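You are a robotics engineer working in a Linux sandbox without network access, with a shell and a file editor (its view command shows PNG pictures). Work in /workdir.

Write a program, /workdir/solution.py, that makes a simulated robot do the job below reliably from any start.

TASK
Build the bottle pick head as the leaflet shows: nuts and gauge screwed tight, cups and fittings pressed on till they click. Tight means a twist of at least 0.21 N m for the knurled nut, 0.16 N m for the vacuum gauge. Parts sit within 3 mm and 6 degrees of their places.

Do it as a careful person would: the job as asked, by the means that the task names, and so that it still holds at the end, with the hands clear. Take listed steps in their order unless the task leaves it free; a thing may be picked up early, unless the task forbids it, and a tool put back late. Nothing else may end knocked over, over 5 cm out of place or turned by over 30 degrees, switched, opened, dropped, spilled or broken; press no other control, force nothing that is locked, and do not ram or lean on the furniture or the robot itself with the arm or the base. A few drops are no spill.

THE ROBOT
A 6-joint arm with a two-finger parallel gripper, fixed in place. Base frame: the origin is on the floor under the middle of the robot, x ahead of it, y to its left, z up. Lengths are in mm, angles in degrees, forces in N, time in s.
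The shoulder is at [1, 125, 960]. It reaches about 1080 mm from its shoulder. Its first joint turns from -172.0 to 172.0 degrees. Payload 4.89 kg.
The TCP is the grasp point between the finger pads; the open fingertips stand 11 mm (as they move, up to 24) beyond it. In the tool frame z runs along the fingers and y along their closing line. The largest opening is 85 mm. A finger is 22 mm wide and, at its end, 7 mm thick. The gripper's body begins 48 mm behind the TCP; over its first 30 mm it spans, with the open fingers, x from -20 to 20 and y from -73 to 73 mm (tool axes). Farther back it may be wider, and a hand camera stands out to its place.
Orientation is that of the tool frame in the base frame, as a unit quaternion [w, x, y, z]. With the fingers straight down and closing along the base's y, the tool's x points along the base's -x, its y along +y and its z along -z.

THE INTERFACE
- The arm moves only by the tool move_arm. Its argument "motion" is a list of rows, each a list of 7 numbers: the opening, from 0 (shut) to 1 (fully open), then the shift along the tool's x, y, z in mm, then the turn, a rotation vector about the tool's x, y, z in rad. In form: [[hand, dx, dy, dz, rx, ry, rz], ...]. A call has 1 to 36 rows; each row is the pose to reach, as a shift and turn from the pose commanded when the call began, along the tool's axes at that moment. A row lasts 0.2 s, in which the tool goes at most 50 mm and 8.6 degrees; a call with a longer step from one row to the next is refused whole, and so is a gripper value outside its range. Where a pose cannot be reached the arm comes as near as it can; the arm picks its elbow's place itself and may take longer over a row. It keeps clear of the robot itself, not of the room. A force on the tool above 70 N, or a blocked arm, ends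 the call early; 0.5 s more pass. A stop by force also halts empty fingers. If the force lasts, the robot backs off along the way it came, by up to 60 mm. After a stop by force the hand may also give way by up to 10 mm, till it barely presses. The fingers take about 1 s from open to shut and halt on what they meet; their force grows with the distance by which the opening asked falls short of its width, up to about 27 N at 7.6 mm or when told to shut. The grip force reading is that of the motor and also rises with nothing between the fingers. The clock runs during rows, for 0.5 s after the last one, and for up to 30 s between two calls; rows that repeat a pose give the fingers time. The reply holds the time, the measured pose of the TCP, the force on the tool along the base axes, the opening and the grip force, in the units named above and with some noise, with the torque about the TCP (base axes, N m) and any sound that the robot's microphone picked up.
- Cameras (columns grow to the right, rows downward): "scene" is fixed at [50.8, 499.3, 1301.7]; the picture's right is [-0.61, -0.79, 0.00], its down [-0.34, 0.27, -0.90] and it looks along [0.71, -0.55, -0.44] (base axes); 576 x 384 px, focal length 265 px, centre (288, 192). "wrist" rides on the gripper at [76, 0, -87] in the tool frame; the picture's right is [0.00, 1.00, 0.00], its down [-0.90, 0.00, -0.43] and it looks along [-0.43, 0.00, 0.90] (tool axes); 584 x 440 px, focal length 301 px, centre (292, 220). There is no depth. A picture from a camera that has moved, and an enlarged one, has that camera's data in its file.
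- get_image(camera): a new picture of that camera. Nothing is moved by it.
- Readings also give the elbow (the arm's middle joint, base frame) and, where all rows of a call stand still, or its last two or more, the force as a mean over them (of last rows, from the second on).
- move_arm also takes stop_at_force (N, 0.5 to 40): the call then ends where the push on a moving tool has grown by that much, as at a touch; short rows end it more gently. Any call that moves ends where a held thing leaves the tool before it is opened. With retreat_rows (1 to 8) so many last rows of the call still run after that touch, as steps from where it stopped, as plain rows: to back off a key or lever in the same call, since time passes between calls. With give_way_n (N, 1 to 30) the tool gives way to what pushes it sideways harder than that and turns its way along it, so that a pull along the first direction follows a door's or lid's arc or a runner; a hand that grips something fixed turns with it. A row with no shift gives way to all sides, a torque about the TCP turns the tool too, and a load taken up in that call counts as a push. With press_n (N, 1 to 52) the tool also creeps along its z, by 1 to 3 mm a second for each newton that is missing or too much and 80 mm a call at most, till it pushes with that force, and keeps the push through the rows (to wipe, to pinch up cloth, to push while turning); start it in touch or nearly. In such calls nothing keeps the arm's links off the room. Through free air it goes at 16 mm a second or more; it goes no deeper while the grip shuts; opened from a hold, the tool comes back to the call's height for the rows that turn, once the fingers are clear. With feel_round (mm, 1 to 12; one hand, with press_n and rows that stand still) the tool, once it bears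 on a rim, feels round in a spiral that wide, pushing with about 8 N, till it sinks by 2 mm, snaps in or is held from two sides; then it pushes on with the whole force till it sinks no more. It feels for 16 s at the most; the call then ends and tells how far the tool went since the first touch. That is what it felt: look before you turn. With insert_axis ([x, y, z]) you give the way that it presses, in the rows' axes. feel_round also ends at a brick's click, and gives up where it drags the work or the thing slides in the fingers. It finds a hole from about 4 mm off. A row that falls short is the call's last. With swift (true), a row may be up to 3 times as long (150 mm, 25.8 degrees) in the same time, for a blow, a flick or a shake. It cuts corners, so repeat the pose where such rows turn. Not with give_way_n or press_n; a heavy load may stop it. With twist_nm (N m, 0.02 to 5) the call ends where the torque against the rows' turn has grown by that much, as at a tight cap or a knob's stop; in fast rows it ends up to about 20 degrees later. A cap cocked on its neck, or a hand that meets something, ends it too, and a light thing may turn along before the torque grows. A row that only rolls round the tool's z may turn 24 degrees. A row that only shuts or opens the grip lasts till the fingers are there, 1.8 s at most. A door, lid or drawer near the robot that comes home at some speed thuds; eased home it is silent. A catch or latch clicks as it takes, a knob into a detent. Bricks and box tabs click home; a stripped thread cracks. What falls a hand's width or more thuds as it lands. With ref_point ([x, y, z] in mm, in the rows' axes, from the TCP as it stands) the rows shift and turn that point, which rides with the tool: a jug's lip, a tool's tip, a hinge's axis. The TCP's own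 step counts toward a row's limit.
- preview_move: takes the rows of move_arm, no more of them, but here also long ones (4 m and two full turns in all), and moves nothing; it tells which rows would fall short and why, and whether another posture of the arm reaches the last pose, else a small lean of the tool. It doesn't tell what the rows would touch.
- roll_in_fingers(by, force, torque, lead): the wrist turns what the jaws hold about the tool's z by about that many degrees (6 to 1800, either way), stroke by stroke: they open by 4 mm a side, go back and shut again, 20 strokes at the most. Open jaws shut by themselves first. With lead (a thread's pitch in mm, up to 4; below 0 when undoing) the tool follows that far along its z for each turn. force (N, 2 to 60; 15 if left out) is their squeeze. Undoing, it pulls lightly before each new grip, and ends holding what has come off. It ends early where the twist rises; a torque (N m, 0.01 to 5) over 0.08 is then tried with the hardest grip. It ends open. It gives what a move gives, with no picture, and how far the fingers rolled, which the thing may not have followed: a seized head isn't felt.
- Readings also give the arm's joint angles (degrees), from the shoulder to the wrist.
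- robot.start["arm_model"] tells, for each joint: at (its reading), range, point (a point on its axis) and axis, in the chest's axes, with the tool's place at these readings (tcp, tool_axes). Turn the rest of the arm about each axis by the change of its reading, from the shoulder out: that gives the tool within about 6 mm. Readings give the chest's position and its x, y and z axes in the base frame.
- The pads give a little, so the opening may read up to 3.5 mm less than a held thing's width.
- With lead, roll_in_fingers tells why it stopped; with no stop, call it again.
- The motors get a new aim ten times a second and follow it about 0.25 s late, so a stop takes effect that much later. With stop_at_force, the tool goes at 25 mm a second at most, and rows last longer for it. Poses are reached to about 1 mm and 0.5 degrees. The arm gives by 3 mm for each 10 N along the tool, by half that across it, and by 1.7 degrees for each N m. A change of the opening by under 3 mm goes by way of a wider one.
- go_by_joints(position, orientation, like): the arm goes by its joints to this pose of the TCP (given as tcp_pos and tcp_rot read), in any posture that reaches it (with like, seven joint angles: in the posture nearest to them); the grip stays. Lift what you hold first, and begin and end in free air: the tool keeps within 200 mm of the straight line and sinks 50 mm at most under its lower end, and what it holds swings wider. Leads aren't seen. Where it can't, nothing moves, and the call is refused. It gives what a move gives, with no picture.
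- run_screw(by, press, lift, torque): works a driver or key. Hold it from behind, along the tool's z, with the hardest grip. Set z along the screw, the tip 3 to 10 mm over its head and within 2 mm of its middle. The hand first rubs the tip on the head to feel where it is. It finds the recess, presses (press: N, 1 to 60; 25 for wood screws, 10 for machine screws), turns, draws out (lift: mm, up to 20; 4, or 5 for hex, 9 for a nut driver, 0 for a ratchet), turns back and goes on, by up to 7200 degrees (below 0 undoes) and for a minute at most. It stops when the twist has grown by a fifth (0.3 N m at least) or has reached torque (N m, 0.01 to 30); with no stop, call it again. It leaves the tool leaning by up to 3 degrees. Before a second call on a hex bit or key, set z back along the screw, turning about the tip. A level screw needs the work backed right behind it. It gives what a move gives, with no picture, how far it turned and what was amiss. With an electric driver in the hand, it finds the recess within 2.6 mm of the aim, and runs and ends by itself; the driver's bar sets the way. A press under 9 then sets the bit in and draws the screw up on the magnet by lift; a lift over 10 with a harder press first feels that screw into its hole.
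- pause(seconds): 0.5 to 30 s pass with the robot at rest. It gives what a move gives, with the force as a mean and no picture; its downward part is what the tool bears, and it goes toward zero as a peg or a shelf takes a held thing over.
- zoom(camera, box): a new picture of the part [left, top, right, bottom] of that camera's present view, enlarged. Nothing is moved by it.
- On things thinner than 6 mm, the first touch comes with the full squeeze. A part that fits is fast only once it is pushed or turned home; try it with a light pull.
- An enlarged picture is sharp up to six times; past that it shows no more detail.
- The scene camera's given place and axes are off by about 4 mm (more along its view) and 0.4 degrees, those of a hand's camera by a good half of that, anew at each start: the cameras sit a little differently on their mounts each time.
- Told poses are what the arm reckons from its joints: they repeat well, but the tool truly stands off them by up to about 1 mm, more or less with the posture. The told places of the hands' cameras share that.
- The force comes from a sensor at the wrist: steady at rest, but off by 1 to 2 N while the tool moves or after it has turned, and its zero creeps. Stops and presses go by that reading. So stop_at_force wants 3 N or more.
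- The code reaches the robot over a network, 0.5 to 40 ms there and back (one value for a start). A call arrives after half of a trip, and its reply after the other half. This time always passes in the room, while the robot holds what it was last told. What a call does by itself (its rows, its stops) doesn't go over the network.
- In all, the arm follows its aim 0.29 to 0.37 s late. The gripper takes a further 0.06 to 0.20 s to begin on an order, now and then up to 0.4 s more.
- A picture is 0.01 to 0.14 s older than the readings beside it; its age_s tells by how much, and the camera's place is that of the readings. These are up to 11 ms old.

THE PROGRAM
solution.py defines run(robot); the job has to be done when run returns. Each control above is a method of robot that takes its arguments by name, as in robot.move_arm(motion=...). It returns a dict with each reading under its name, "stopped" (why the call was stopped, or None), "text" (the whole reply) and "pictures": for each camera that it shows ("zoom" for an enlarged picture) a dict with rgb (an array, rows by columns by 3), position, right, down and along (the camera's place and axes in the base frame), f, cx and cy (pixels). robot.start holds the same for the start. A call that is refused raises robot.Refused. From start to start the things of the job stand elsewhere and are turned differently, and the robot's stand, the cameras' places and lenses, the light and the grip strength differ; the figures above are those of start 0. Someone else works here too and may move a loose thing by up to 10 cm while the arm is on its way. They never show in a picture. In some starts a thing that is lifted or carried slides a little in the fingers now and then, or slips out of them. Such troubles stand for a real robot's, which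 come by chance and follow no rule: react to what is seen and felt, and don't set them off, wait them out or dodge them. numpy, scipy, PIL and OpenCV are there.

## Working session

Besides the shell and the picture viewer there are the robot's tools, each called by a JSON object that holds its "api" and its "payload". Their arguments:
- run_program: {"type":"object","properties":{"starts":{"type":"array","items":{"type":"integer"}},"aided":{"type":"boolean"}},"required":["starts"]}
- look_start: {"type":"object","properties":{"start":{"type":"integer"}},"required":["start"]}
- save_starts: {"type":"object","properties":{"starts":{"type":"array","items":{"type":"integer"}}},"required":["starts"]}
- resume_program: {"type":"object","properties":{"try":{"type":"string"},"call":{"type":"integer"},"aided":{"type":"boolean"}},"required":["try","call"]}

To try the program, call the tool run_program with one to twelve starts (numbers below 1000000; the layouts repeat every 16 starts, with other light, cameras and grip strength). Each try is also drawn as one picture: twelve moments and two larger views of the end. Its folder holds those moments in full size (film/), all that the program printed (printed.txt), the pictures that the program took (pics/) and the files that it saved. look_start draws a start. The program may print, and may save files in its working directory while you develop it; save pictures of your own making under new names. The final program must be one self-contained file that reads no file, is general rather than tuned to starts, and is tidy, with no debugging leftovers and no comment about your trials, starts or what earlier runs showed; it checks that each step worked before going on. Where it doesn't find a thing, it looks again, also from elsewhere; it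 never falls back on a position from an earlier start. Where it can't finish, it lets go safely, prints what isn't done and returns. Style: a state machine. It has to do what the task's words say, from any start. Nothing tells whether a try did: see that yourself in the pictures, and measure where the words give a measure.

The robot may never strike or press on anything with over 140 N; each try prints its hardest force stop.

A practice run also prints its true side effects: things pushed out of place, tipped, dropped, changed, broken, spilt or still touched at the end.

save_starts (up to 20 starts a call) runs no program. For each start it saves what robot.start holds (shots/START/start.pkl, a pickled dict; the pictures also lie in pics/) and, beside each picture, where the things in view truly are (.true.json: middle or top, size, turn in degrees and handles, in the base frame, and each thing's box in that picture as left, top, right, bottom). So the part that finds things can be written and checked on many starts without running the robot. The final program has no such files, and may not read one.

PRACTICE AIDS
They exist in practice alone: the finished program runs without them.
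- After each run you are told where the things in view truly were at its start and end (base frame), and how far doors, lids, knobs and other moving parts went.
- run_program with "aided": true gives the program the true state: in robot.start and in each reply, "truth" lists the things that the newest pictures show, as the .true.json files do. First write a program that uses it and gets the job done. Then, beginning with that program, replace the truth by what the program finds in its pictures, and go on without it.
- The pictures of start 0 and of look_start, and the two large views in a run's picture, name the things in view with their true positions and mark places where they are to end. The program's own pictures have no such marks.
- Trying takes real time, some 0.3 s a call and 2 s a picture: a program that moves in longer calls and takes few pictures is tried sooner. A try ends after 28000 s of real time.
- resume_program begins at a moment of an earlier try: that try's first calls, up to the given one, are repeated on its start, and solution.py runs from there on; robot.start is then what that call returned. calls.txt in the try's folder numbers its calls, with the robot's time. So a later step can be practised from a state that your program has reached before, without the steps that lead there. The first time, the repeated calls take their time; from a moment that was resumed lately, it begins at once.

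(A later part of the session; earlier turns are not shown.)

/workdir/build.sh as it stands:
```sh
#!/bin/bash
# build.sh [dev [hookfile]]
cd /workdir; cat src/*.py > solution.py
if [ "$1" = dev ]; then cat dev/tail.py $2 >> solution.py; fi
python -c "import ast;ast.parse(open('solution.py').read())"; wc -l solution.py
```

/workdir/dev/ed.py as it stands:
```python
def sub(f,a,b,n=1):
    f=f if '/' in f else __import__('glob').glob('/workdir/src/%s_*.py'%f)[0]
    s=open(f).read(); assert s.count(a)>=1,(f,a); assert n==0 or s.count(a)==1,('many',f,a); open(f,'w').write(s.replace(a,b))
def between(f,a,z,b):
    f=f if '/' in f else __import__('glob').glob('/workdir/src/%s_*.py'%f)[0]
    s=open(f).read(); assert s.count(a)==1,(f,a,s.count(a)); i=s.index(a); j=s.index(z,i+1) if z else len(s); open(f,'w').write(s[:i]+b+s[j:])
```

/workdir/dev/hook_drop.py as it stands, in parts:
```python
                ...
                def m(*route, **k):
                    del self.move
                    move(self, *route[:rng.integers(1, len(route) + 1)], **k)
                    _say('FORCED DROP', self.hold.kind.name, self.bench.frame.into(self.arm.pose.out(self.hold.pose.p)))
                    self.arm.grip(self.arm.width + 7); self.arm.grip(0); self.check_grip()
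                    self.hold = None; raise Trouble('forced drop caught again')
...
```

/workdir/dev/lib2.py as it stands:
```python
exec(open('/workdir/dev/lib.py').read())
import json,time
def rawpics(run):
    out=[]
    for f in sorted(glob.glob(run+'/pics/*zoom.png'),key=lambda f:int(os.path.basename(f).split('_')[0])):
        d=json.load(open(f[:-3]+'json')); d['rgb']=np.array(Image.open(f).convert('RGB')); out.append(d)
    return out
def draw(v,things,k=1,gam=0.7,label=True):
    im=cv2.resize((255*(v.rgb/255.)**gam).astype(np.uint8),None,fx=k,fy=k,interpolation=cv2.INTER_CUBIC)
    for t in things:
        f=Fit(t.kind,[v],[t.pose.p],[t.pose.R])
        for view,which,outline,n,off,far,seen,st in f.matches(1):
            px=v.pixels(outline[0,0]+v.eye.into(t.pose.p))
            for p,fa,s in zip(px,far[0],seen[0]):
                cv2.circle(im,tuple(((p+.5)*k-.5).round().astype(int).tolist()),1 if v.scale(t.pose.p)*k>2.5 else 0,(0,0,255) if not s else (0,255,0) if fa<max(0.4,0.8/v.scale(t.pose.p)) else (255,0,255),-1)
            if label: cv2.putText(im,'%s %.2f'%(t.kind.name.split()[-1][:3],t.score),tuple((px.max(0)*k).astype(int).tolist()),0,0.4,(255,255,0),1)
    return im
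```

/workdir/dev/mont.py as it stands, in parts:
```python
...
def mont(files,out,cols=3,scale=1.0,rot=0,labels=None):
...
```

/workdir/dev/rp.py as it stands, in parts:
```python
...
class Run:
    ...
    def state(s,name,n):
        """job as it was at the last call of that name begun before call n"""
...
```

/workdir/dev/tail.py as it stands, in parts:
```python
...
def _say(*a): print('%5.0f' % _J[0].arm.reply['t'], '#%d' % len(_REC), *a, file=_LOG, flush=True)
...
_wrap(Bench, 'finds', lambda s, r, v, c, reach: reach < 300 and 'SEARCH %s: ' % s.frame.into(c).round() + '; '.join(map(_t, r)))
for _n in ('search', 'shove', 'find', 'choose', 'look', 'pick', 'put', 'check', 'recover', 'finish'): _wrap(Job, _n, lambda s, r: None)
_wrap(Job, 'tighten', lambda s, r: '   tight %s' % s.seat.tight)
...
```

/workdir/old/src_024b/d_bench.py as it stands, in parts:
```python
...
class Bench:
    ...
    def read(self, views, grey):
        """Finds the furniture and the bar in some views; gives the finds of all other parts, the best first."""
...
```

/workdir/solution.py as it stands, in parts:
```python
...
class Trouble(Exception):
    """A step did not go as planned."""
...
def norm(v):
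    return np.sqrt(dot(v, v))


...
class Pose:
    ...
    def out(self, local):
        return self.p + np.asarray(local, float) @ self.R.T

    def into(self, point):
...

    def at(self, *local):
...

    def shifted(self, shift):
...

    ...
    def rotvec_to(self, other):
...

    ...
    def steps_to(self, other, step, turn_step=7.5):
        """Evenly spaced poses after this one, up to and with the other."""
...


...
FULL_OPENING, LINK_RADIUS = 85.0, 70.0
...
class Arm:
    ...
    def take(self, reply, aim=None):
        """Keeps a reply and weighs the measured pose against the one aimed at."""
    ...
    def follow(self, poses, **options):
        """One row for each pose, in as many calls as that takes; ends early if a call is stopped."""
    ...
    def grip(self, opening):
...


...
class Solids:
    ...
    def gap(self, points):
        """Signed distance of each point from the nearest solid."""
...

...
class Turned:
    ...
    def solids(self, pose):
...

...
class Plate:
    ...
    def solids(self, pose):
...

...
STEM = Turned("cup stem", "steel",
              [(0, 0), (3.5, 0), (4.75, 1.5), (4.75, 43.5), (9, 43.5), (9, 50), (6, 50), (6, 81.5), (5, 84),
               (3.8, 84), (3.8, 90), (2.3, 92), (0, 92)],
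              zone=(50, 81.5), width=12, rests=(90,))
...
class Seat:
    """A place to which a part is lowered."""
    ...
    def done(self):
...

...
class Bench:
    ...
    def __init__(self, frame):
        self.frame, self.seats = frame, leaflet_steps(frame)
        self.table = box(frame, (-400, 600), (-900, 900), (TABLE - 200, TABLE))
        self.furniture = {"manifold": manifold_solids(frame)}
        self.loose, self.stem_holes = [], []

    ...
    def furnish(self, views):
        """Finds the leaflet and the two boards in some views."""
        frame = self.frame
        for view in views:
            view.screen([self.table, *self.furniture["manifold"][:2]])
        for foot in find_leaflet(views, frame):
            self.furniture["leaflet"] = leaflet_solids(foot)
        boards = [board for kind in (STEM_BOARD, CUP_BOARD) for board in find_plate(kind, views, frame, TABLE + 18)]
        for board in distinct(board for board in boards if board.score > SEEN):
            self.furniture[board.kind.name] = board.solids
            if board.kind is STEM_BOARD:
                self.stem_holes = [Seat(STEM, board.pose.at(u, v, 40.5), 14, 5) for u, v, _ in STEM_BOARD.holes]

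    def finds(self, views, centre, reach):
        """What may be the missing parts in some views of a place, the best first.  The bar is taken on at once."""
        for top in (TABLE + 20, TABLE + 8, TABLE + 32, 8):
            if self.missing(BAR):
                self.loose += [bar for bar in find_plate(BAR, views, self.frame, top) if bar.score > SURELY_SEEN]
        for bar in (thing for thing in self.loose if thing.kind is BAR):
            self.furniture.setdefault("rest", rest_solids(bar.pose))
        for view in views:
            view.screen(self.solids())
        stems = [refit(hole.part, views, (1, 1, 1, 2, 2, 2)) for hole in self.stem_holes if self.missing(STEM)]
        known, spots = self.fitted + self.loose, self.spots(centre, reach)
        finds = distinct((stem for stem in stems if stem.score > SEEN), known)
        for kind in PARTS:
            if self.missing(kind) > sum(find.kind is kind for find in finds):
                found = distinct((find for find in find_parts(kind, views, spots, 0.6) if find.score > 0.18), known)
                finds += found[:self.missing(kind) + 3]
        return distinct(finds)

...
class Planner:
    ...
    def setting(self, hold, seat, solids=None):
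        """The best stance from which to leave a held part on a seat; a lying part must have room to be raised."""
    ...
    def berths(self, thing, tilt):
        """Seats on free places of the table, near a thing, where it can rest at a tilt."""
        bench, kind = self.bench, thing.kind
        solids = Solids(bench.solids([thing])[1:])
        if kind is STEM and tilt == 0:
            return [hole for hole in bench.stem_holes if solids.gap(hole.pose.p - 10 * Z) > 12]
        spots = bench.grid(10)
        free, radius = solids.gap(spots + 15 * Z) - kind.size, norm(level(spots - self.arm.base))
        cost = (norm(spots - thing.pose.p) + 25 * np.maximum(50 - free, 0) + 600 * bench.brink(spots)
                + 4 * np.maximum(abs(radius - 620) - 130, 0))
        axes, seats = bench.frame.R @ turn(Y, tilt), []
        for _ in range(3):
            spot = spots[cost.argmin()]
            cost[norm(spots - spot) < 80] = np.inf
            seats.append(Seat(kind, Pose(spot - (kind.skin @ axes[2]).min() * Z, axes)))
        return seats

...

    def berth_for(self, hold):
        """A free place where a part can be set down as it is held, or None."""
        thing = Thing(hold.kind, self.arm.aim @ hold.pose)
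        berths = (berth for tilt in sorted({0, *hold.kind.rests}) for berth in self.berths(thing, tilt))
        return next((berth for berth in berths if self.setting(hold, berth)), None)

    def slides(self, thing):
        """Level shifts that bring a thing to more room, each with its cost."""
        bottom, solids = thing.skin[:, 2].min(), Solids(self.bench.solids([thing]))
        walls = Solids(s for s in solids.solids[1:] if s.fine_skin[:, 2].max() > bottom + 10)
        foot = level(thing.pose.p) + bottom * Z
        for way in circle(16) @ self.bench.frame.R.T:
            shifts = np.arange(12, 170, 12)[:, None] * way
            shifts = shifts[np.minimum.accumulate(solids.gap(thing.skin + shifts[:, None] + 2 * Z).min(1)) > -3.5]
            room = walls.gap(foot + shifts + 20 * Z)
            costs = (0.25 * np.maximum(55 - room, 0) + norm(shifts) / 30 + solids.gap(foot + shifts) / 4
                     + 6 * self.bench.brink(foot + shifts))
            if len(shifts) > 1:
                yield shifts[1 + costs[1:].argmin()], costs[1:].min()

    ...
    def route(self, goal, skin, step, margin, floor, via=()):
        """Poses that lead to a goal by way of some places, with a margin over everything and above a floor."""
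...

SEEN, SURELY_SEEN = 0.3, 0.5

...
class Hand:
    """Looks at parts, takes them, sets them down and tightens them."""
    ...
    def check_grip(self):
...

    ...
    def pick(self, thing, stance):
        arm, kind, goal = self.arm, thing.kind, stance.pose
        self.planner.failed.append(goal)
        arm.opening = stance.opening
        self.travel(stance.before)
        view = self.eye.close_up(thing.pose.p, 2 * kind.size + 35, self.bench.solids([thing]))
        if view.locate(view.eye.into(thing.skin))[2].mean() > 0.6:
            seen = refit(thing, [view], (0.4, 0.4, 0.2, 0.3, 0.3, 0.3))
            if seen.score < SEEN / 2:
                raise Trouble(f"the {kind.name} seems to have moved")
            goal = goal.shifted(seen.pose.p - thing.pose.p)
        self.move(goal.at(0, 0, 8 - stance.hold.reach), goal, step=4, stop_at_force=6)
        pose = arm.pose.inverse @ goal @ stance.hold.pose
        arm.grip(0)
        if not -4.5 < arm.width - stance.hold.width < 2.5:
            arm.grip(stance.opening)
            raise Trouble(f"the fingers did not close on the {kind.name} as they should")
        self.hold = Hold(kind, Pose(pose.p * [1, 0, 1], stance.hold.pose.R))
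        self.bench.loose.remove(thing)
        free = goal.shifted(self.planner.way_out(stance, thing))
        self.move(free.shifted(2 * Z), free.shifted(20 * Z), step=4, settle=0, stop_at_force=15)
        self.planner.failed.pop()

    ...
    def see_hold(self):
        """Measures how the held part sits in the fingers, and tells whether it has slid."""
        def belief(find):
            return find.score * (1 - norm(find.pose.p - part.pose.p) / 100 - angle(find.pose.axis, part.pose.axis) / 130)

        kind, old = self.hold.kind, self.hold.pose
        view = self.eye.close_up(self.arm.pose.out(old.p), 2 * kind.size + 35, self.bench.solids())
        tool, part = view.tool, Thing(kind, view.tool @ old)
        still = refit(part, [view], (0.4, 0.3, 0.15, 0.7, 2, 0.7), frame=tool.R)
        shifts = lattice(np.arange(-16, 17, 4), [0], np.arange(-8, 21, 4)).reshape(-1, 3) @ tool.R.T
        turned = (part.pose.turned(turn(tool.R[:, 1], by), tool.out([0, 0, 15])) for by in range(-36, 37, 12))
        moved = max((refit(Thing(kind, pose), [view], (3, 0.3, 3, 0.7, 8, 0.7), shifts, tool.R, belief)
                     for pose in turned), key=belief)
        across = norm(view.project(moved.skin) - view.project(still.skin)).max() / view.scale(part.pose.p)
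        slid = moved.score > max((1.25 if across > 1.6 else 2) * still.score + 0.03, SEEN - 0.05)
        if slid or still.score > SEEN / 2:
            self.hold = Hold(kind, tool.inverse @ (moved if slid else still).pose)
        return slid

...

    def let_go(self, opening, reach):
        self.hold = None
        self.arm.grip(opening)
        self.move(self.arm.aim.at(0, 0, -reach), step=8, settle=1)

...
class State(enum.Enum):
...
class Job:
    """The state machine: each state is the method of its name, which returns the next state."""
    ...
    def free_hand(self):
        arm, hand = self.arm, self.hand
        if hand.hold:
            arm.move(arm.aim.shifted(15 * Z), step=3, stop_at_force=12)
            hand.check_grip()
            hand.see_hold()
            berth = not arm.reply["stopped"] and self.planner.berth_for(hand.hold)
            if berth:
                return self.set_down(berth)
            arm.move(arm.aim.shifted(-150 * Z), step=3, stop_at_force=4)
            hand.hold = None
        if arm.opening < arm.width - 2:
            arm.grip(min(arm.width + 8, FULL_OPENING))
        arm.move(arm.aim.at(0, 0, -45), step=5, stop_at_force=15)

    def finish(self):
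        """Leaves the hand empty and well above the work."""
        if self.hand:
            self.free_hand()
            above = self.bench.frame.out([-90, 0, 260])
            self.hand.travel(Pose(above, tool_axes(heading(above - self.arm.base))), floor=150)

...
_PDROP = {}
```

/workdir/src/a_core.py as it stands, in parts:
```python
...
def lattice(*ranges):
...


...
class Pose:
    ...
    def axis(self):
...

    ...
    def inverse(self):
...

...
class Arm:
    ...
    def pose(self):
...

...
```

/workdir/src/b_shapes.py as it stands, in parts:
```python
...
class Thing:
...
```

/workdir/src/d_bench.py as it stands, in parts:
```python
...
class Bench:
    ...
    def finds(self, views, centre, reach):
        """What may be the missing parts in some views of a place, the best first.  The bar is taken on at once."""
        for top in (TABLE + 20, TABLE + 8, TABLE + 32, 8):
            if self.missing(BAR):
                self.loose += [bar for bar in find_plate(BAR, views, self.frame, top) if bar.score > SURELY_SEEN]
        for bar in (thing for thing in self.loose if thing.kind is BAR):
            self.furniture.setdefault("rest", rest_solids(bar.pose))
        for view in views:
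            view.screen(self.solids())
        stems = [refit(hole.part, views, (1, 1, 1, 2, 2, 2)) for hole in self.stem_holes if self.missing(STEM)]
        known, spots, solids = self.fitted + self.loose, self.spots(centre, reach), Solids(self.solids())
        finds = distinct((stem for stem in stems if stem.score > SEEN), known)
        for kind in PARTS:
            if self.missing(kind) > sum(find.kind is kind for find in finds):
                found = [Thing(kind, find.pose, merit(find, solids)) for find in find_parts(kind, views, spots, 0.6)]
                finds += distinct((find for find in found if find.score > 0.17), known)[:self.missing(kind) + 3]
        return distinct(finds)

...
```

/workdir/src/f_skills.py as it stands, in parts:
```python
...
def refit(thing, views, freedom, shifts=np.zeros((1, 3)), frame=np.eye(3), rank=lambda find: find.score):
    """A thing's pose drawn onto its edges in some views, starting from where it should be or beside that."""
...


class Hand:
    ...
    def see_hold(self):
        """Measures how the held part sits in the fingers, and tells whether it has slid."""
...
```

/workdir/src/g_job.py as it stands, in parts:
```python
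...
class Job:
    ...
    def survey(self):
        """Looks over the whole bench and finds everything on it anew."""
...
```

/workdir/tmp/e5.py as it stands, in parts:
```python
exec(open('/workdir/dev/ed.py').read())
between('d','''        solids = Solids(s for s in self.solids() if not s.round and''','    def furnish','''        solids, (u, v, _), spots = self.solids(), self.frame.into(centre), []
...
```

```bash
cd /workdir && cat tmp/t26.py; python tmp/t26.py 2>&1 | tail -3
```

```text
exec(open('dev/rp.py').read())
ims=[]
for s,n in ((66,373),(66,375),(70,596),(70,391),(73,297),(70,557)):
    R=Run(s)
    if n==557:
        job,a,k=R.state('Job.pick',n-1); job.arm.reply=R.rec[n-2][2]; t=job.thing; v=job.eye.close_up(t.pose.p,80,job.bench.solids([t]))
    else:
        job,a,k=R.state('see_hold',n-1); h=job.hand.hold if n!=375 else h; job.hand.see_hold(); v=R.views[0]; t=Thing(h.kind,v.tool@h.pose)
    t=refit(t,[v],(.4,.3,.15,.7,2,.7),frame=v.tool.R)
    im=draw(v,[t],gam=.5); e=v.edges('x'); 
    for p in e.points[1:].round().astype(int): im[min(p[1],439),min(p[0],583)]=(255,255,0)
    ims.append(im)
mont(ims,'tmp/m.png',3,.85)
```

```bash
cd /workdir && cat > tmp/t26.py <<'E'
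exec(open('dev/rp.py').read())
ims=[]
for q in sys.argv[1:]:
    s,n=map(int,q.split(':')); R=Run(s)
    job,a,k=R.state('see_hold',n-1); h=job.hand.hold; r=job.hand.see_hold(); v=R.views[0]; t=Thing(h.kind,v.tool@job.hand.hold.pose)
    f=refit(t,[v],(3,3,1,8,8,8),lattice([-3,0,3],[-1.5,0,1.5],[0]).reshape(-1,3)@v.tool.R.T,frame=v.tool.R); l=v.tool.inverse@f.pose
    print(q,r,'w',job.arm.width,h.width,h.pose.p.round(1),h.pose.axis.round(2),'->',job.hand.hold.pose.p.round(1),job.hand.hold.pose.axis.round(2),'free %.2f'%f.score,l.p.round(1),l.axis.round(2))
    ims.append(draw(v,[t],gam=.5,label=False))
mont(ims,'tmp/m.png',4,.62)
E
python tmp/t26.py 65:518 65:534 72:404 72:527 79:618 70:596 85:323 79:124
```

```text
65:518 False w 32.0 33 [-1.4 -0.  16.7] [-0.71  0.    0.71] -> [-1.5  0.  16.7] [-0.71 -0.    0.71] free 0.50 [-1.1  0.1 16.2] [-0.7  -0.01  0.71]
65:534 False w 32.0 33 [ 5.  -0.  22.9] [-0.71  0.   -0.71] -> [ 5.   0.  22.9] [-0.7   0.   -0.71] free 0.43 [ 5.1  0.  22.7] [-0.7   0.01 -0.72]
72:404 False w 32.0 33 [ 4.8 -0.  22.9] [-0.71  0.   -0.71] -> [ 5.3  0.  22.9] [-0.69  0.01 -0.72] free 0.51 [ 5.5 -0.4 22.8] [-0.69  0.02 -0.72]
72:527 False w 32.0 33 [ 4.5  0.  22.3] [-0.71  0.   -0.71] -> [ 4.5 -0.  22.3] [-0.7  -0.01 -0.72] free 0.53 [ 4.8  0.2 22.1] [-0.7  -0.02 -0.71]
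79:618 True w 32.0 33 [ 4.2  0.  22.4] [-0.71  0.   -0.71] -> [ 3.6 -0.1 19.9] [-0.7   0.   -0.72] free 0.49 [ 3.5 -0.2 20.1] [-0.69  0.01 -0.72]
70:596 False w 39.2 40 [ 5.5  0.  25. ] [-0.5   0.   -0.87] -> [ 5.5 -0.  25. ] [-0.48 -0.   -0.88] free 0.36 [ 5.2 -0.  24.8] [-0.5  -0.   -0.86]
85:323 False w 7.6 12 [ 0.4  0.  42.9] [ 0.  0. -1.] -> [ 0.4  0.  42.9] [ 0.  0. -1.] free 0.14 [ 3.2  2.1 42.9] [-0.01 -0.03 -1.  ]
79:124 False w 15.3 16 [-6.  -0.  23.5] [-0.5   0.   -0.87] -> [-5.9  0.  23.5] [-0.5   0.   -0.87] free 0.54 [-5.9 -0.  23.8] [-0.52  0.02 -0.85]
```

View /workdir/tmp/m.png

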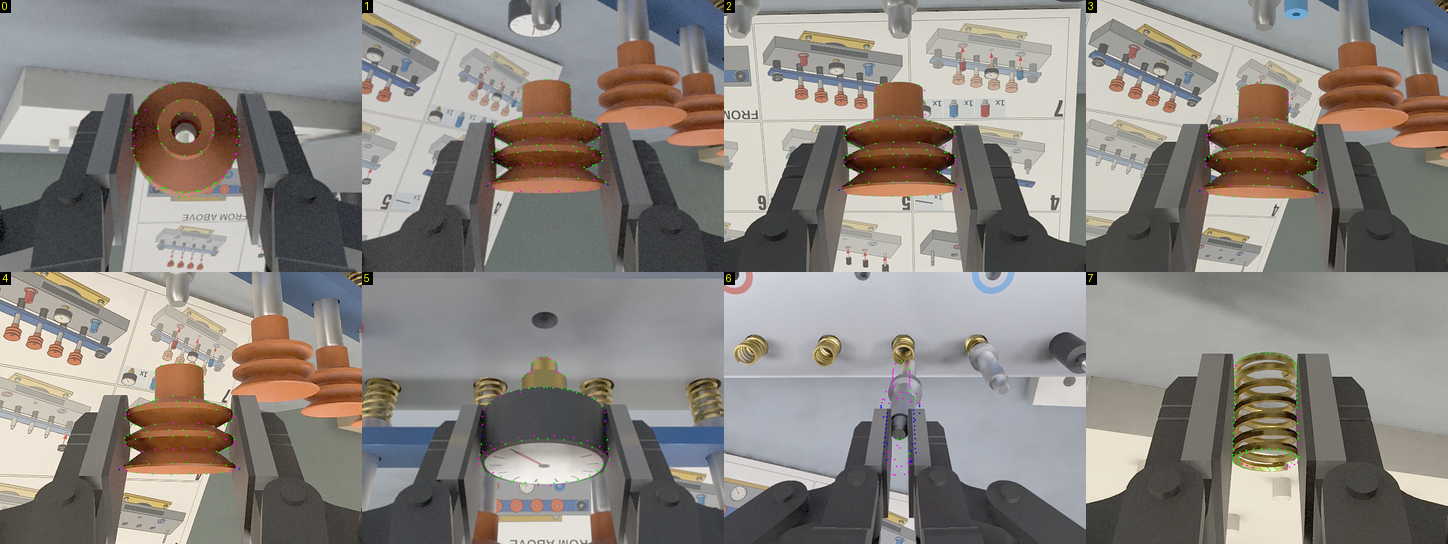

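```bash
cd /workdir && cat > tmp/e6.py <<'E'
exec(open('/workdir/dev/ed.py').read())
sub('f','* still.score + 0.03, SEEN - 0.05)','* still.score + 0.03, FAINTLY_SEEN)')
sub('f','SEEN, SURELY_SEEN = 0.3, 0.5','FAINTLY_SEEN, SEEN, SURELY_SEEN = 0.18, 0.3, 0.5')
sub('f','SEEN / 2','FAINTLY_SEEN',0)
sub('d','find.score > 0.17','find.score > FAINTLY_SEEN')
sub('e','''        if kind is STEM and tilt == 0:
            return [hole for hole in bench.stem_holes if solids.gap(hole.pose.p - 10 * Z) > 12]
''','')
sub('d','self.loose, self.stem_holes = [], []','self.loose, self.stem_places = [], []')
sub('d','self.stem_holes = [Seat(STEM, board.pose.at(u, v, 40.5), 14, 5) for','self.stem_places = [board.pose.at(u, v, 40.5) for')
sub('d','refit(hole.part, views, (1, 1, 1, 2, 2, 2)) for hole in self.stem_holes if','refit(Thing(STEM, pose), views, (1, 1, 1, 2, 2, 2)) for pose in self.stem_places if')
between('e','    def berth_for(self','    def slides(self','''    def unloading(self, hold):
        """A pose of the tool at which a part is down on a free place, if possible as it would rest there."""
        thing = Thing(hold.kind, self.arm.aim @ hold.pose)
        berths = [berth for tilt in sorted({0, *hold.kind.rests}) for berth in self.berths(thing, tilt)]
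        stance = next(filter(None, (self.setting(hold, berth) for berth in berths)), None)
        return stance.pose if stance else self.arm.aim.shifted(berths[0].pose.p - thing.pose.p)

''')
sub('f','''    def let_go(self''','''    def unload(self):
        """Sets the held part down on a free place, or leaves it where it is if it sticks."""
        arm = self.arm
        stuck = arm.move(arm.aim.shifted(25 * Z), step=3, stop_at_force=12)["stopped"]
        self.check_grip()
        if not stuck:
            self.see_hold()
            self.travel(self.planner.unloading(self.hold).shifted(35 * Z))
        arm.move(arm.aim.shifted(-60 * Z), step=2, stop_at_force=4)
        self.let_go(min(arm.width + 10, FULL_OPENING), self.hold.reach)

    def let_go(self''')
between('g','''        arm, hand = self.arm, self.hand
        if hand.hold:''','    def finish(self','''        arm, hand = self.arm, self.hand
        if hand.hold:
            try:
                return hand.unload()
            finally:
                self.scene = arm.pose.p
        if arm.opening < arm.width - 2:
            arm.grip(min(arm.width + 8, FULL_OPENING))
        arm.move(arm.aim.at(0, 0, -45), step=5, stop_at_force=15)

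''')
sub('dev/tail.py',"('search', 'shove',","('search', 'review', 'shove',")
E
python tmp/e6.py
cat > dev/hook_drop.py <<'E'
def _hook(job):
    rng = np.random.default_rng(int(abs(job.robot.start['tcp_pos'][0]) * 10 + abs(job.robot.start['tcp_pos'][2]) * 1e5)); done = []
    travel, move = Hand.travel, Hand.move
    def t(self, goal, floor=45):
        if self.hold and done.count(id(job.seat)) < _NDROP.get(self.hold.kind, 1) and norm(goal.p - self.arm.aim.p) > 60 and job.goal is job.seat:
            done.append(id(job.seat))
            if rng.uniform() < _PDROP.get(self.hold.kind, _PDROP[0]):
                def m(*route, **k):
                    del self.move
                    arm = self.arm; qs = [q for a, b in zip((arm.aim,) + route, route) for q in a.steps_to(b, k['step'])] + [route[-1]] * 3
                    n = rng.integers(0, len(qs) - 2) if rng.uniform() < 0.5 else max(len(qs) - 3 - rng.integers(0, 12), 0); a = max(n - 8, 0)
                    if a: arm.follow(qs[:a] + [qs[a - 1]] * 2); self.check_grip()
                    _say('FORCED DROP', self.hold.kind.name, self.bench.frame.into(qs[n].out(self.hold.pose.p)))
                    w = (arm.width + 9) / 85
                    arm.take(job.robot.move_arm(motion=np.array([[w * (i >= n - a), *arm.aim.into(q.p), *arm.aim.rotvec_to(q)] for i, q in enumerate(qs[a:n + 4])]).tolist()))
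                    arm.opening = w * 85; self.hold = None; raise Trouble('forced')
                self.move = m
        return travel(self, goal, floor)
    Hand.travel = t
    choose = Job.choose
    def c(self):
        r = choose(self)
        return State.FINISH if self.seat and self.seat.kind is _STOP else r
    Job.choose = c
E
(cat dev/hook_drop.py; echo '_PDROP = {0: 0.25, STEM: 0.8, BAR: 1}; _NDROP = {BAR: 3}; _STOP = NUT') > tmp/h.py; ./build.sh dev tmp/h.py; python -m pyflakes solution.py 2>&1 | head
```

```text
2061 solution.py
python3.13: No module named pyflakes
```

{"api": "run_program", "payload": {"starts": [97,98,100,102,103,104,105,111], "aided": true}}

```text
start 97: the program ran to its end; ended at 1832 s after 793 calls; force stops 0; side effects: none; picture: runs/026_start97/film.png
truly, at the start (base frame, mm): coil spring middle [563.0, 670.0, 752.0], turned -4.0 degrees; cup stem middle [471.0, 685.0, 790.0], turned 40.0 degrees; coil spring middle [479.0, 542.0, 770.0], turned 111.0 degrees; cup stem middle [505.0, 646.0, 790.0], turned 40.0 degrees; coil spring middle [267.0, 630.0, 752.0], turned -14.0 degrees; cup stem middle [538.0, 606.0, 790.0], turned 40.0 degrees; coil spring middle [427.0, 583.0, 770.0], turned 154.0 degrees; cup stem middle [571.0, 566.0, 790.0], turned 40.0 degrees; spacer sleeve middle [542.0, 507.0, 772.0], turned 98.0 degrees; spacer sleeve middle [556.0, 364.0, 774.0], turned -65.0 degrees; keeper bar middle [629.0, 273.0, 756.0], turned -46.0 degrees; suction cup middle [602.0, 163.0, 755.0], turned 60.0 degrees; suction cup middle [689.0, 143.0, 755.0], turned -63.0 degrees; suction cup middle [917.0, 251.0, 773.0], turned -114.0 degrees; suction cup middle [1050.0, 298.0, 755.0], turned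 -119.0 degrees; knurled nut middle [419.0, 352.0, 747.0], turned 171.0 degrees
truly, at the end (base frame, mm): coil spring middle [667.0, 421.0, 800.0], turned -36.0 degrees; cup stem middle [631.0, 459.0, 816.0], turned 40.0 degrees; coil spring middle [631.0, 459.0, 800.0], turned 96.0 degrees; cup stem middle [782.0, 752.0, 749.0], turned -22.0 degrees; coil spring middle [741.0, 346.0, 800.0], turned -63.0 degrees; cup stem middle [705.0, 385.0, 816.0], turned 28.0 degrees; coil spring middle [704.0, 385.0, 800.0], turned 144.0 degrees; cup stem middle [667.0, 421.0, 816.0], turned -96.0 degrees; spacer sleeve middle [587.0, 502.0, 806.0], turned -171.0 degrees; spacer sleeve middle [785.0, 304.0, 806.0], turned -66.0 degrees; keeper bar middle [629.0, 273.0, 756.0], turned -46.0 degrees; suction cup middle [602.0, 163.0, 755.0], turned 60.0 degrees; suction cup middle [689.0, 143.0, 755.0], turned -63.0 degrees; suction cup middle [917.0, 251.0, 773.0], turned -114.0 degrees; suction cup middle [1050.0, 298.0, 755.0], turned -119.0 degrees; knurled nut middle [419.0, 352.0, 747.0], turned 171.0 degrees
pick: the coil spring seems to have moved
look: the coil spring is no longer where it was
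put: forced
put: forced
put: forced
put: forced
put: forced
Not done: cup stem, keeper bar, knurled nut, knurled nut, suction cup, suction cup, suction cup, suction cup, red air fitting, blue air fitting, vacuum gauge
cpu 1180 wall 4331

start 98: the program ran to its end; ended at 4155 s after 1868 calls; force stops 0; side effects: none; picture: runs/026_start98/film.png
truly, at the start (base frame, mm): coil spring middle [122.0, 649.0, 748.0], turned 67.0 degrees; cup stem middle [137.0, 936.0, 790.0], turned 45.0 degrees; coil spring middle [30.0, 713.0, 752.0], turned -175.0 degrees; cup stem middle [174.0, 900.0, 790.0], turned 45.0 degrees; coil spring middle [398.0, 730.0, 752.0], turned 19.0 degrees; cup stem middle [211.0, 863.0, 790.0], turned 45.0 degrees; coil spring middle [236.0, 950.0, 752.0], turned -116.0 degrees; cup stem middle [247.0, 826.0, 790.0], turned 45.0 degrees; spacer sleeve middle [1.0, 945.0, 754.0], turned 10.0 degrees; spacer sleeve middle [38.0, 986.0, 754.0], turned 3.0 degrees; keeper bar middle [262.0, 542.0, 756.0], turned -44.0 degrees; suction cup middle [303.0, 403.0, 755.0], turned -110.0 degrees; suction cup middle [702.0, 361.0, 755.0], turned -47.0 degrees; suction cup middle [455.0, 293.0, 755.0], turned -37.0 degrees; suction cup middle [397.0, 382.0, 755.0], turned -122.0 degrees; knurled nut middle [-38.0, 860.0, 747.0], turned -147.0 degrees
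truly, at the end (base frame, mm): coil spring middle [349.0, 669.0, 800.0], turned 136.0 degrees; cup stem middle [137.0, 936.0, 790.0], turned 45.0 degrees; coil spring middle [424.0, 596.0, 800.0], turned 155.0 degrees; cup stem middle [349.0, 669.0, 816.0], turned -10.0 degrees; coil spring middle [312.0, 706.0, 800.0], turned -103.0 degrees; cup stem middle [313.0, 706.0, 816.0], turned 45.0 degrees; coil spring middle [386.0, 632.0, 800.0], turned -125.0 degrees; cup stem middle [245.0, 828.0, 790.0], turned 57.0 degrees; spacer sleeve middle [467.0, 551.0, 806.0], turned -29.0 degrees; spacer sleeve middle [269.0, 750.0, 806.0], turned -34.0 degrees; keeper bar middle [262.0, 542.0, 756.0], turned -44.0 degrees; suction cup middle [702.0, 361.0, 755.0], turned -47.0 degrees; suction cup middle [455.0, 293.0, 755.0], turned -37.0 degrees; suction cup middle [397.0, 382.0, 755.0], turned -122.0 degrees; knurled nut middle [-38.0, 860.0, 747.0], turned -147.0 degrees; blue air fitting middle [383.0, 509.0, 758.0], turned 83.0 degrees
put: forced
put: forced
put: forced
put: forced
put: forced
put: forced
look: the cup stem is no longer where it was
look: the cup stem is no longer where it was
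look: the cup stem is no longer where it was
look: the cup stem is no longer where it was
look: the cup stem is no longer where it was
look: the cup stem is no longer where it was
look: the cup stem is no longer where it was
look: the cup stem is no longer where it was
look: the cup stem is no longer where it was
look: the cup stem is no longer where it was
look: the cup stem is no longer where it was
look: the cup stem is no longer where it was
look: the cup stem is no longer where it was
Not done: cup stem, cup stem, keeper bar, knurled nut, knurled nut, suction cup, suction cup, suction cup, suction cup, red air fitting, blue air fitting, vacuum gauge
cpu 1262 wall 5502

start 100: the program ran to its end; ended at 2953 s after 1245 calls; force stops 0; side effects: none; picture: runs/026_start100/film.png
truly, at the start (base frame, mm): coil spring middle [707.0, 504.0, 752.0], turned 61.0 degrees; cup stem middle [715.0, 438.0, 790.0], turned 10.0 degrees; coil spring middle [806.0, 413.0, 752.0], turned 162.0 degrees; cup stem middle [724.0, 387.0, 790.0], turned 10.0 degrees; coil spring middle [778.0, 269.0, 752.0], turned 84.0 degrees; cup stem middle [733.0, 335.0, 790.0], turned 10.0 degrees; coil spring middle [588.0, 134.0, 748.0], turned -87.0 degrees; cup stem middle [742.0, 284.0, 790.0], turned 10.0 degrees; spacer sleeve middle [830.0, 313.0, 754.0], turned -136.0 degrees; spacer sleeve middle [554.0, 504.0, 754.0], turned -145.0 degrees; keeper bar middle [555.0, 50.0, 756.0], turned -90.0 degrees; suction cup middle [575.0, -136.0, 756.0], turned 37.0 degrees; suction cup middle [610.0, 38.0, 755.0], turned 121.0 degrees; suction cup middle [696.0, -331.0, 773.0], turned 156.0 degrees; suction cup middle [818.0, -184.0, 755.0], turned -151.0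 degrees; knurled nut middle [533.0, 442.0, 747.0], turned -142.0 degrees
truly, at the end (base frame, mm): coil spring middle [720.0, 130.0, 800.0], turned 30.0 degrees; cup stem middle [823.0, 271.0, 749.0], turned 18.0 degrees; coil spring middle [720.0, 24.0, 800.0], turned 132.0 degrees; cup stem middle [720.0, 76.0, 816.0], turned -6.0 degrees; coil spring middle [719.0, -28.0, 800.0], turned 70.0 degrees; cup stem middle [720.0, 129.0, 816.0], turned -52.0 degrees; coil spring middle [720.0, 76.0, 800.0], turned 127.0 degrees; cup stem middle [720.0, 24.0, 816.0], turned -6.0 degrees; spacer sleeve middle [720.0, 190.0, 806.0], turned -152.0 degrees; spacer sleeve middle [720.0, -90.0, 806.0], turned -174.0 degrees; keeper bar middle [555.0, 50.0, 756.0], turned -90.0 degrees; suction cup middle [575.0, -136.0, 756.0], turned 37.0 degrees; suction cup middle [610.0, 38.0, 755.0], turned 121.0 degrees; suction cup middle [696.0, -331.0, 773.0], turned 156.0 degrees; suction cup middle [818.0, -184.0, 755.0], turned -151.0 degrees; knurled nut middle [533.0, 442.0, 747.0], turned -142.0 degrees
put: forced
shove: the arm did not get where it should (out of reach)
put: forced
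put: forced
look: the cup stem is no longer where it was
Not done: cup stem, keeper bar, knurled nut, knurled nut, suction cup, suction cup, suction cup, suction cup, red air fitting, blue air fitting, vacuum gauge
cpu 1325 wall 5062

start 102: the program ran to its end; ended at 2250 s after 1006 calls; force stops 0; side effects: none; picture: runs/026_start102/film.png
truly, at the start (base frame, mm): coil spring middle [658.0, 589.0, 752.0], turned -171.0 degrees; cup stem middle [740.0, 538.0, 790.0], turned 0.0 degrees; coil spring middle [515.0, 481.0, 752.0], turned -49.0 degrees; cup stem middle [740.0, 486.0, 790.0], turned 0.0 degrees; coil spring middle [514.0, 392.0, 752.0], turned 112.0 degrees; cup stem middle [740.0, 434.0, 790.0], turned 0.0 degrees; coil spring middle [781.0, 408.0, 752.0], turned -6.0 degrees; cup stem middle [740.0, 382.0, 790.0], turned 0.0 degrees; spacer sleeve middle [634.0, 501.0, 772.0], turned 13.0 degrees; spacer sleeve middle [569.0, 602.0, 754.0], turned 105.0 degrees; keeper bar middle [555.0, 150.0, 756.0], turned -90.0 degrees; suction cup middle [531.0, -106.0, 755.0], turned 73.0 degrees; suction cup middle [551.0, -173.0, 755.0], turned 155.0 degrees; suction cup middle [731.0, -29.0, 756.0], turned -3.0 degrees; suction cup middle [776.0, 105.0, 755.0], turned 134.0 degrees; knurled nut middle [491.0, 208.0, 747.0], turned 121.0 degrees
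truly, at the end (base frame, mm): coil spring middle [720.0, 72.0, 800.0], turned 114.0 degrees; cup stem middle [720.0, 176.0, 816.0], turned -15.0 degrees; coil spring middle [719.0, 124.0, 800.0], turned -79.0 degrees; cup stem middle [823.0, 418.0, 749.0], turned -130.0 degrees; coil spring middle [720.0, 176.0, 800.0], turned 82.0 degrees; cup stem middle [720.0, 228.0, 816.0], turned -15.0 degrees; coil spring middle [721.0, 228.0, 800.0], turned 10.0 degrees; cup stem middle [876.0, 155.0, 749.0], turned 125.0 degrees; spacer sleeve middle [721.0, 290.0, 806.0], turned -4.0 degrees; spacer sleeve middle [720.0, 10.0, 806.0], turned 73.0 degrees; keeper bar middle [555.0, 150.0, 756.0], turned -90.0 degrees; suction cup middle [531.0, -106.0, 755.0], turned 73.0 degrees; suction cup middle [551.0, -173.0, 755.0], turned 155.0 degrees; suction cup middle [731.0, -29.0, 756.0], turned -3.0 degrees; suction cup middle [776.0, 105.0, 755.0], turned 134.0 degrees; knurled nut middle [491.0, 208.0, 747.0], turned 121.0 degrees
put: forced
put: forced
Not done: cup stem, cup stem, keeper bar, knurled nut, knurled nut, suction cup, suction cup, suction cup, suction cup, red air fitting, blue air fitting, vacuum gauge
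cpu 1304 wall 4787

start 103: the program ran to its end; ended at 1541 s after 682 calls; force stops 0; side effects: none; picture: runs/026_start103/film.png
truly, at the start (base frame, mm): coil spring middle [274.0, 528.0, 752.0], turned 61.0 degrees; cup stem middle [279.0, 834.0, 790.0], turned 40.0 degrees; coil spring middle [313.0, 891.0, 752.0], turned 46.0 degrees; cup stem middle [313.0, 794.0, 790.0], turned 40.0 degrees; cup stem middle [346.0, 754.0, 790.0], turned 40.0 degrees; coil spring middle [218.0, 555.0, 752.0], turned -42.0 degrees; cup stem middle [379.0, 715.0, 790.0], turned 40.0 degrees; spacer sleeve middle [456.0, 709.0, 754.0], turned -74.0 degrees; spacer sleeve middle [412.0, 680.0, 754.0], turned -33.0 degrees; keeper bar middle [428.0, 428.0, 756.0], turned -45.0 degrees; suction cup middle [797.0, 438.0, 755.0], turned 164.0 degrees; suction cup middle [661.0, 275.0, 773.0], turned 130.0 degrees; suction cup middle [585.0, 323.0, 755.0], turned -153.0 degrees; suction cup middle [646.0, 168.0, 755.0], turned 53.0 degrees; knurled nut middle [317.0, 668.0, 765.0], turned -98.0 degrees; blue air fitting middle [715.0, 462.0, 758.0], turned -148.0 degrees
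truly, at the end (base frame, mm): coil spring middle [527.0, 563.0, 800.0], turned 62.0 degrees; cup stem middle [600.0, 489.0, 816.0], turned -140.0 degrees; coil spring middle [599.0, 488.0, 800.0], turned 11.0 degrees; cup stem middle [563.0, 526.0, 816.0], turned 25.0 degrees; coil spring middle [488.0, 600.0, 800.0], turned 105.0 degrees; cup stem middle [526.0, 563.0, 816.0], turned 34.0 degrees; coil spring middle [563.0, 527.0, 800.0], turned -72.0 degrees; cup stem middle [488.0, 600.0, 816.0], turned -55.0 degrees; spacer sleeve middle [644.0, 446.0, 806.0], turned -22.0 degrees; spacer sleeve middle [446.0, 644.0, 806.0], turned -122.0 degrees; keeper bar middle [544.0, 545.0, 824.0], turned 135.0 degrees; suction cup middle [797.0, 438.0, 755.0], turned 164.0 degrees; suction cup middle [661.0, 275.0, 773.0], turned 130.0 degrees; suction cup middle [585.0, 323.0, 755.0], turned -153.0 degrees; suction cup middle [646.0, 168.0, 755.0], turned 53.0 degrees; knurled nut middle [317.0, 668.0, 765.0], turned -98.0 degrees
put: forced
check: the spacer sleeve did not stay on its seat
pick: the coil spring seems to have moved
look: the coil spring is no longer where it was
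put: forced
put: forced
put: forced
put: forced
pick: the keeper bar slipped out of the fingers
put: forced
Not done: knurled nut, knurled nut, suction cup, suction cup, suction cup, suction cup, red air fitting, blue air fitting, vacuum gauge
cpu 428 wall 2219

start 104: the program ran to its end; ended at 3501 s after 1550 calls; force stops 0; side effects: none; picture: runs/026_start104/film.png
truly, at the start (base frame, mm): coil spring middle [765.0, 534.0, 752.0], turned -169.0 degrees; cup stem middle [799.0, 445.0, 790.0], turned 0.0 degrees; coil spring middle [724.0, 530.0, 752.0], turned 22.0 degrees; cup stem middle [800.0, 393.0, 790.0], turned 0.0 degrees; coil spring middle [587.0, 153.0, 748.0], turned -92.0 degrees; cup stem middle [800.0, 341.0, 790.0], turned 0.0 degrees; coil spring middle [627.0, 430.0, 752.0], turned 32.0 degrees; cup stem middle [800.0, 289.0, 790.0], turned 0.0 degrees; spacer sleeve middle [662.0, 104.0, 749.0], turned -85.0 degrees; spacer sleeve middle [584.0, 478.0, 754.0], turned 166.0 degrees; keeper bar middle [611.0, 20.0, 756.0], turned -92.0 degrees; suction cup middle [539.0, -7.0, 755.0], turned 89.0 degrees; suction cup middle [844.0, -368.0, 755.0], turned 2.0 degrees; suction cup middle [752.0, -410.0, 755.0], turned -65.0 degrees; suction cup middle [673.0, -96.0, 755.0], turned 83.0 degrees; knurled nut middle [877.0, 358.0, 747.0], turned -105.0 degrees
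truly, at the end (base frame, mm): coil spring middle [770.0, 24.0, 800.0], turned 147.0 degrees; cup stem middle [770.0, 128.0, 816.0], turned -15.0 degrees; coil spring middle [770.0, -28.0, 800.0], turned 180.0 degrees; cup stem middle [770.0, 76.0, 816.0], turned -15.0 degrees; coil spring middle [770.0, 128.0, 800.0], turned -165.0 degrees; cup stem middle [770.0, -28.0, 816.0], turned -11.0 degrees; coil spring middle [771.0, 76.0, 800.0], turned 2.0 degrees; cup stem middle [770.0, 24.0, 816.0], turned 125.0 degrees; spacer sleeve middle [770.0, 190.0, 806.0], turned -68.0 degrees; spacer sleeve middle [770.0, -90.0, 806.0], turned 136.0 degrees; keeper bar middle [679.0, 34.0, 762.0], turned -88.0 degrees; suction cup middle [539.0, -7.0, 755.0], turned 89.0 degrees; suction cup middle [844.0, -368.0, 755.0], turned 2.0 degrees; suction cup middle [752.0, -410.0, 755.0], turned -65.0 degrees; suction cup middle [673.0, -96.0, 755.0], turned 84.0 degrees; knurled nut middle [877.0, 358.0, 747.0], turned -105.0 degrees
put: the coil spring sits badly in the fingers
put: the coil spring slipped out of the fingers
put: forced
put: forced
put: forced
put: forced
look: the cup stem is no longer where it was
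put: forced
Not done: keeper bar, knurled nut, knurled nut, suction cup, suction cup, suction cup, suction cup, red air fitting, blue air fitting, vacuum gauge
cpu 1724 wall 5982

start 105: the program ran to its end; ended at 3195 s after 1368 calls; force stops 0; side effects: none; picture: runs/026_start105/film.png
truly, at the start (base frame, mm): coil spring middle [530.0, 535.0, 752.0], turned 126.0 degrees; cup stem middle [690.0, 588.0, 790.0], turned 0.0 degrees; coil spring middle [752.0, 511.0, 752.0], turned -102.0 degrees; cup stem middle [690.0, 536.0, 790.0], turned 0.0 degrees; coil spring middle [735.0, 392.0, 752.0], turned 125.0 degrees; cup stem middle [690.0, 484.0, 790.0], turned 0.0 degrees; coil spring middle [562.0, 492.0, 770.0], turned 30.0 degrees; cup stem middle [690.0, 432.0, 790.0], turned 0.0 degrees; spacer sleeve middle [569.0, 359.0, 754.0], turned 67.0 degrees; spacer sleeve middle [591.0, 610.0, 772.0], turned 44.0 degrees; keeper bar middle [482.0, 286.0, 756.0], turned -96.0 degrees; suction cup middle [744.0, 149.0, 755.0], turned -84.0 degrees; suction cup middle [599.0, -91.0, 773.0], turned 72.0 degrees; suction cup middle [499.0, -170.0, 755.0], turned 82.0 degrees; suction cup middle [470.0, -97.0, 755.0], turned 19.0 degrees; knurled nut middle [460.0, 535.0, 747.0], turned -93.0 degrees
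truly, at the end (base frame, mm): coil spring middle [670.0, 122.0, 800.0], turned 127.0 degrees; cup stem middle [670.0, 279.0, 816.0], turned -15.0 degrees; coil spring middle [670.0, 174.0, 800.0], turned -132.0 degrees; cup stem middle [670.0, 174.0, 816.0], turned -16.0 degrees; coil spring middle [670.0, 278.0, 800.0], turned 140.0 degrees; cup stem middle [742.0, 262.0, 749.0], turned 149.0 degrees; coil spring middle [670.0, 226.0, 800.0], turned 21.0 degrees; cup stem middle [670.0, 226.0, 816.0], turned 158.0 degrees; spacer sleeve middle [670.0, 340.0, 806.0], turned 82.0 degrees; spacer sleeve middle [670.0, 61.0, 806.0], turned 14.0 degrees; keeper bar middle [482.0, 286.0, 756.0], turned -96.0 degrees; suction cup middle [744.0, 149.0, 755.0], turned -84.0 degrees; suction cup middle [599.0, -91.0, 773.0], turned 72.0 degrees; suction cup middle [499.0, -170.0, 755.0], turned 82.0 degrees; suction cup middle [470.0, -97.0, 755.0], turned 19.0 degrees; knurled nut middle [460.0, 535.0, 747.0], turned -93.0 degrees
put: forced
put: forced
put: forced
pick: the arm did not get where it should (stopped in row 9: the force on the tool changed by as much as was asked; the commanded pose now lies on the row's line, as far along as the tool got)
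look: the cup stem is no longer where it was
put: forced
look: the cup stem is no longer where it was
Not done: cup stem, keeper bar, knurled nut, knurled nut, suction cup, suction cup, suction cup, suction cup, red air fitting, blue air fitting, vacuum gauge
cpu 1847 wall 5948

start 111: the program ran to its end; ended at 2427 s after 1064 calls; force stops 0; side effects: none; picture: runs/026_start111/film.png
truly, at the start (base frame, mm): coil spring middle [656.0, 631.0, 752.0], turned 97.0 degrees; cup stem middle [658.0, 553.0, 790.0], turned 7.0 degrees; cup stem middle [665.0, 501.0, 790.0], turned 7.0 degrees; cup stem middle [672.0, 450.0, 790.0], turned 7.0 degrees; cup stem middle [678.0, 398.0, 790.0], turned 7.0 degrees; spacer sleeve middle [774.0, 472.0, 754.0], turned 26.0 degrees; keeper bar middle [505.0, 150.0, 756.0], turned -90.0 degrees; suction cup middle [463.0, 26.0, 755.0], turned 158.0 degrees; suction cup middle [634.0, -71.0, 773.0], turned -81.0 degrees; suction cup middle [748.0, -60.0, 755.0], turned -55.0 degrees; suction cup middle [784.0, -185.0, 755.0], turned -68.0 degrees; knurled nut middle [524.0, 319.0, 752.0], turned -43.0 degrees; blue air fitting middle [513.0, -109.0, 758.0], turned -104.0 degrees; knurled nut middle [532.0, 79.0, 750.0], turned 177.0 degrees; red air fitting middle [578.0, 27.0, 758.0], turned -112.0 degrees; vacuum gauge middle [820.0, -178.0, 759.0], turned 1.0 degrees
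truly, at the end (base frame, mm): coil spring middle [670.0, 71.0, 800.0], turned 47.0 degrees; cup stem middle [670.0, 124.0, 816.0], turned 104.0 degrees; coil spring middle [670.0, 228.0, 800.0], turned 119.0 degrees; cup stem middle [670.0, 497.0, 790.0], turned -4.0 degrees; coil spring middle [670.0, 124.0, 800.0], turned 110.0 degrees; cup stem middle [670.0, 176.0, 816.0], turned -26.0 degrees; coil spring middle [670.0, 176.0, 800.0], turned -125.0 degrees; cup stem middle [670.0, 229.0, 816.0], turned -28.0 degrees; spacer sleeve middle [670.0, 10.0, 806.0], turned 18.0 degrees; spacer sleeve middle [670.0, 291.0, 806.0], turned 173.0 degrees; keeper bar middle [505.0, 150.0, 756.0], turned -90.0 degrees; suction cup middle [463.0, 26.0, 755.0], turned 158.0 degrees; suction cup middle [634.0, -71.0, 773.0], turned -81.0 degrees; suction cup middle [748.0, -60.0, 755.0], turned -55.0 degrees; suction cup middle [784.0, -185.0, 755.0], turned -68.0 degrees; knurled nut middle [524.0, 319.0, 752.0], turned -43.0 degrees
pick: the spacer sleeve seems to have moved
look: the spacer sleeve is no longer where it was
put: forced
put: forced
put: forced
put: forced
put: the cup stem slipped out of the fingers
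Not done: cup stem, keeper bar, knurled nut, knurled nut, suction cup, suction cup, suction cup, suction cup, red air fitting, blue air fitting, vacuum gauge
cpu 1303 wall 4934
```

```bash
cd /workdir; cat > ./sm <<'E'
#!/bin/bash
# sm starts: summary up to the second survey
for s in "$@"; do echo "== $s"; ./lg $s 0 9999 4000 | grep -E "FORCED|SEARCH|SHOVE|survey|CRASH" | sed -E 's/survey.*MISSING/survey MISSING/; s/\.[0-9]( |\])/\1/g; s/FORCED DROP [a-z]+/DROP/; s/\.( |\])/\1/g; s/;.*//' | tail -n +2 | awk '{print} /survey MISSING \{/{n++} n>=1{exit}' | cut -c1-100; done
E
chmod +x sm; ./sm 97 98 100 102 103 104 105 111
```

```text
== 97
#167 SEARCH [-6 311 -22]: spring [2 253 -21] tilt 0 s0.69
#197 DROP spring [10 443 -18]
#211 SEARCH [69 435 2]: spring [-10 446 -39] tilt 1 s0.67 
#243 DROP stem [108 107 38]
#265 SEARCH [83 95 120]: stem [180 63 -43] tilt 89 s0.27
#325 DROP stem [50 26 89]
#351 DROP stem [147 -21 16]
#373 SEARCH [108 -23 101]: stem [164 -20 -6] tilt 0 s0.68
#401 DROP stem [115 276 24]
#415 SEARCH [150 240 60]: stem [50 153 41] tilt 154 s0.27
#521 survey MISSING {'cup stem'} (224s)
== 98
#72 DROP sleeve [-4 373 1]
#86 SEARCH [-24 323 22]: sleeve [0 382 -19] tilt 0 s0.81
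#115 DROP sleeve [50 -140 83]
#130 DROP spring [75 63 25]
#151 SEARCH [50 78 55]: spring [163 56 -44] tilt 88 s0.60
#265 DROP spring [203 91 -18]
#287 SEARCH [152 55 2]: spring [210 122 -45] tilt 86 s0.51
#371 DROP stem [88 209 24]
#385 SEARCH [131 194 67]: stem [40 79 61] tilt 154 s0.30
#485 survey MISSING {'cup stem'} (40s)
== 100
#172 DROP spring [79 94 25]
#193 SEARCH [50 77 55]: spring [-28 -67 -32] tilt 78 s0.22
#211 SHOVE [27 66 0] lean 40 cost 5 
#337 survey MISSING set() (106s)
#363 SHOVE [32 -77 0] lean 22 cost 4 
#380 SEARCH [136 45 -44]: spring [125 55 -44] tilt 88 s0.31
#518 DROP stem [50 78 89]
#567 DROP stem [138 244 16]
#581 SEARCH [146 186 59]: stem [40 134 69] tilt 155 s0.24
#618 SEARCH [152 222 -43]: stem [49 153 41] tilt 151 s0.28
#764 survey MISSING {'cup stem'} (196s)
== 102
#198 DROP stem [106 88 58]
#230 SEARCH [68 82 121]: stem [-19 66 42] tilt 154 s0.27
#368 survey MISSING {'cup stem'} (179s)
== 103
#96 DROP sleeve [143 -108 -16]
#110 SEARCH [107 -122 56]: sleeve [142 -125 -42] tilt 90 s0.67 
#168 SEARCH [50 -140 14]: sleeve [36 -136 14] tilt 1 s0.86 
#235 SEARCH [-153 180 -39]: spring [-162 121 -39] tilt 0 s0.74
#285 DROP spring [50 -78 34]
#313 DROP stem [98 86 67]
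#345 SEARCH [51 78 132]: stem [-18 71 37] tilt 144 s0.24
#457 survey MISSING set() (228s)
#505 DROP stem [116 44 38]
#527 SEARCH [88 37 120]: stem [122 46 -6] tilt 0 s0.70
#576 DROP stem [167 -60 16]
#594 SEARCH [118 -68 81]: stem [142 -84 -43] tilt 87 s0.32
#658 SEARCH [-115 -0 -36]: 
#668 DROP bar [50 0 96]
== 104
#143 SEARCH [-120 239 -14]: spring [-129 201 -39] tilt 1 s0.57
#208 SEARCH [88 457 15]: spring [4 473 -44] tilt 85 s0.46 
#272 DROP spring [204 193 -18]
#286 SEARCH [211 136 2]: spring [197 211 -40] tilt 2 s0.55
#315 DROP stem [98 87 67]
#347 SEARCH [51 78 133]: stem [22 -23 42] tilt 154 s0.21
#500 survey MISSING {'cup stem'} (237s)
== 105
#128 DROP spring [-88 178 -8]
#142 SEARCH [-105 122 13]: spring [-84 195 -39] tilt 1 s0.70
#210 DROP stem [115 90 38]
#232 SEARCH [87 85 121]: stem [233 168 -9] tilt 24 s0.29
#370 survey MISSING {'cup stem'} (208s)
== 111
#99 SEARCH [95 149 -38]: sleeve [119 244 -37] tilt 0 s0.72 
#129 DROP sleeve [50 -140 83]
#260 DROP stem [50 78 89]
#286 DROP stem [50 26 89]
#311 DROP stem [43 351 24]
#325 SEARCH [67 327 67]: stem [193 192 -9] tilt 158 s0.27
#461 survey MISSING {'cup stem'} (172s)
```

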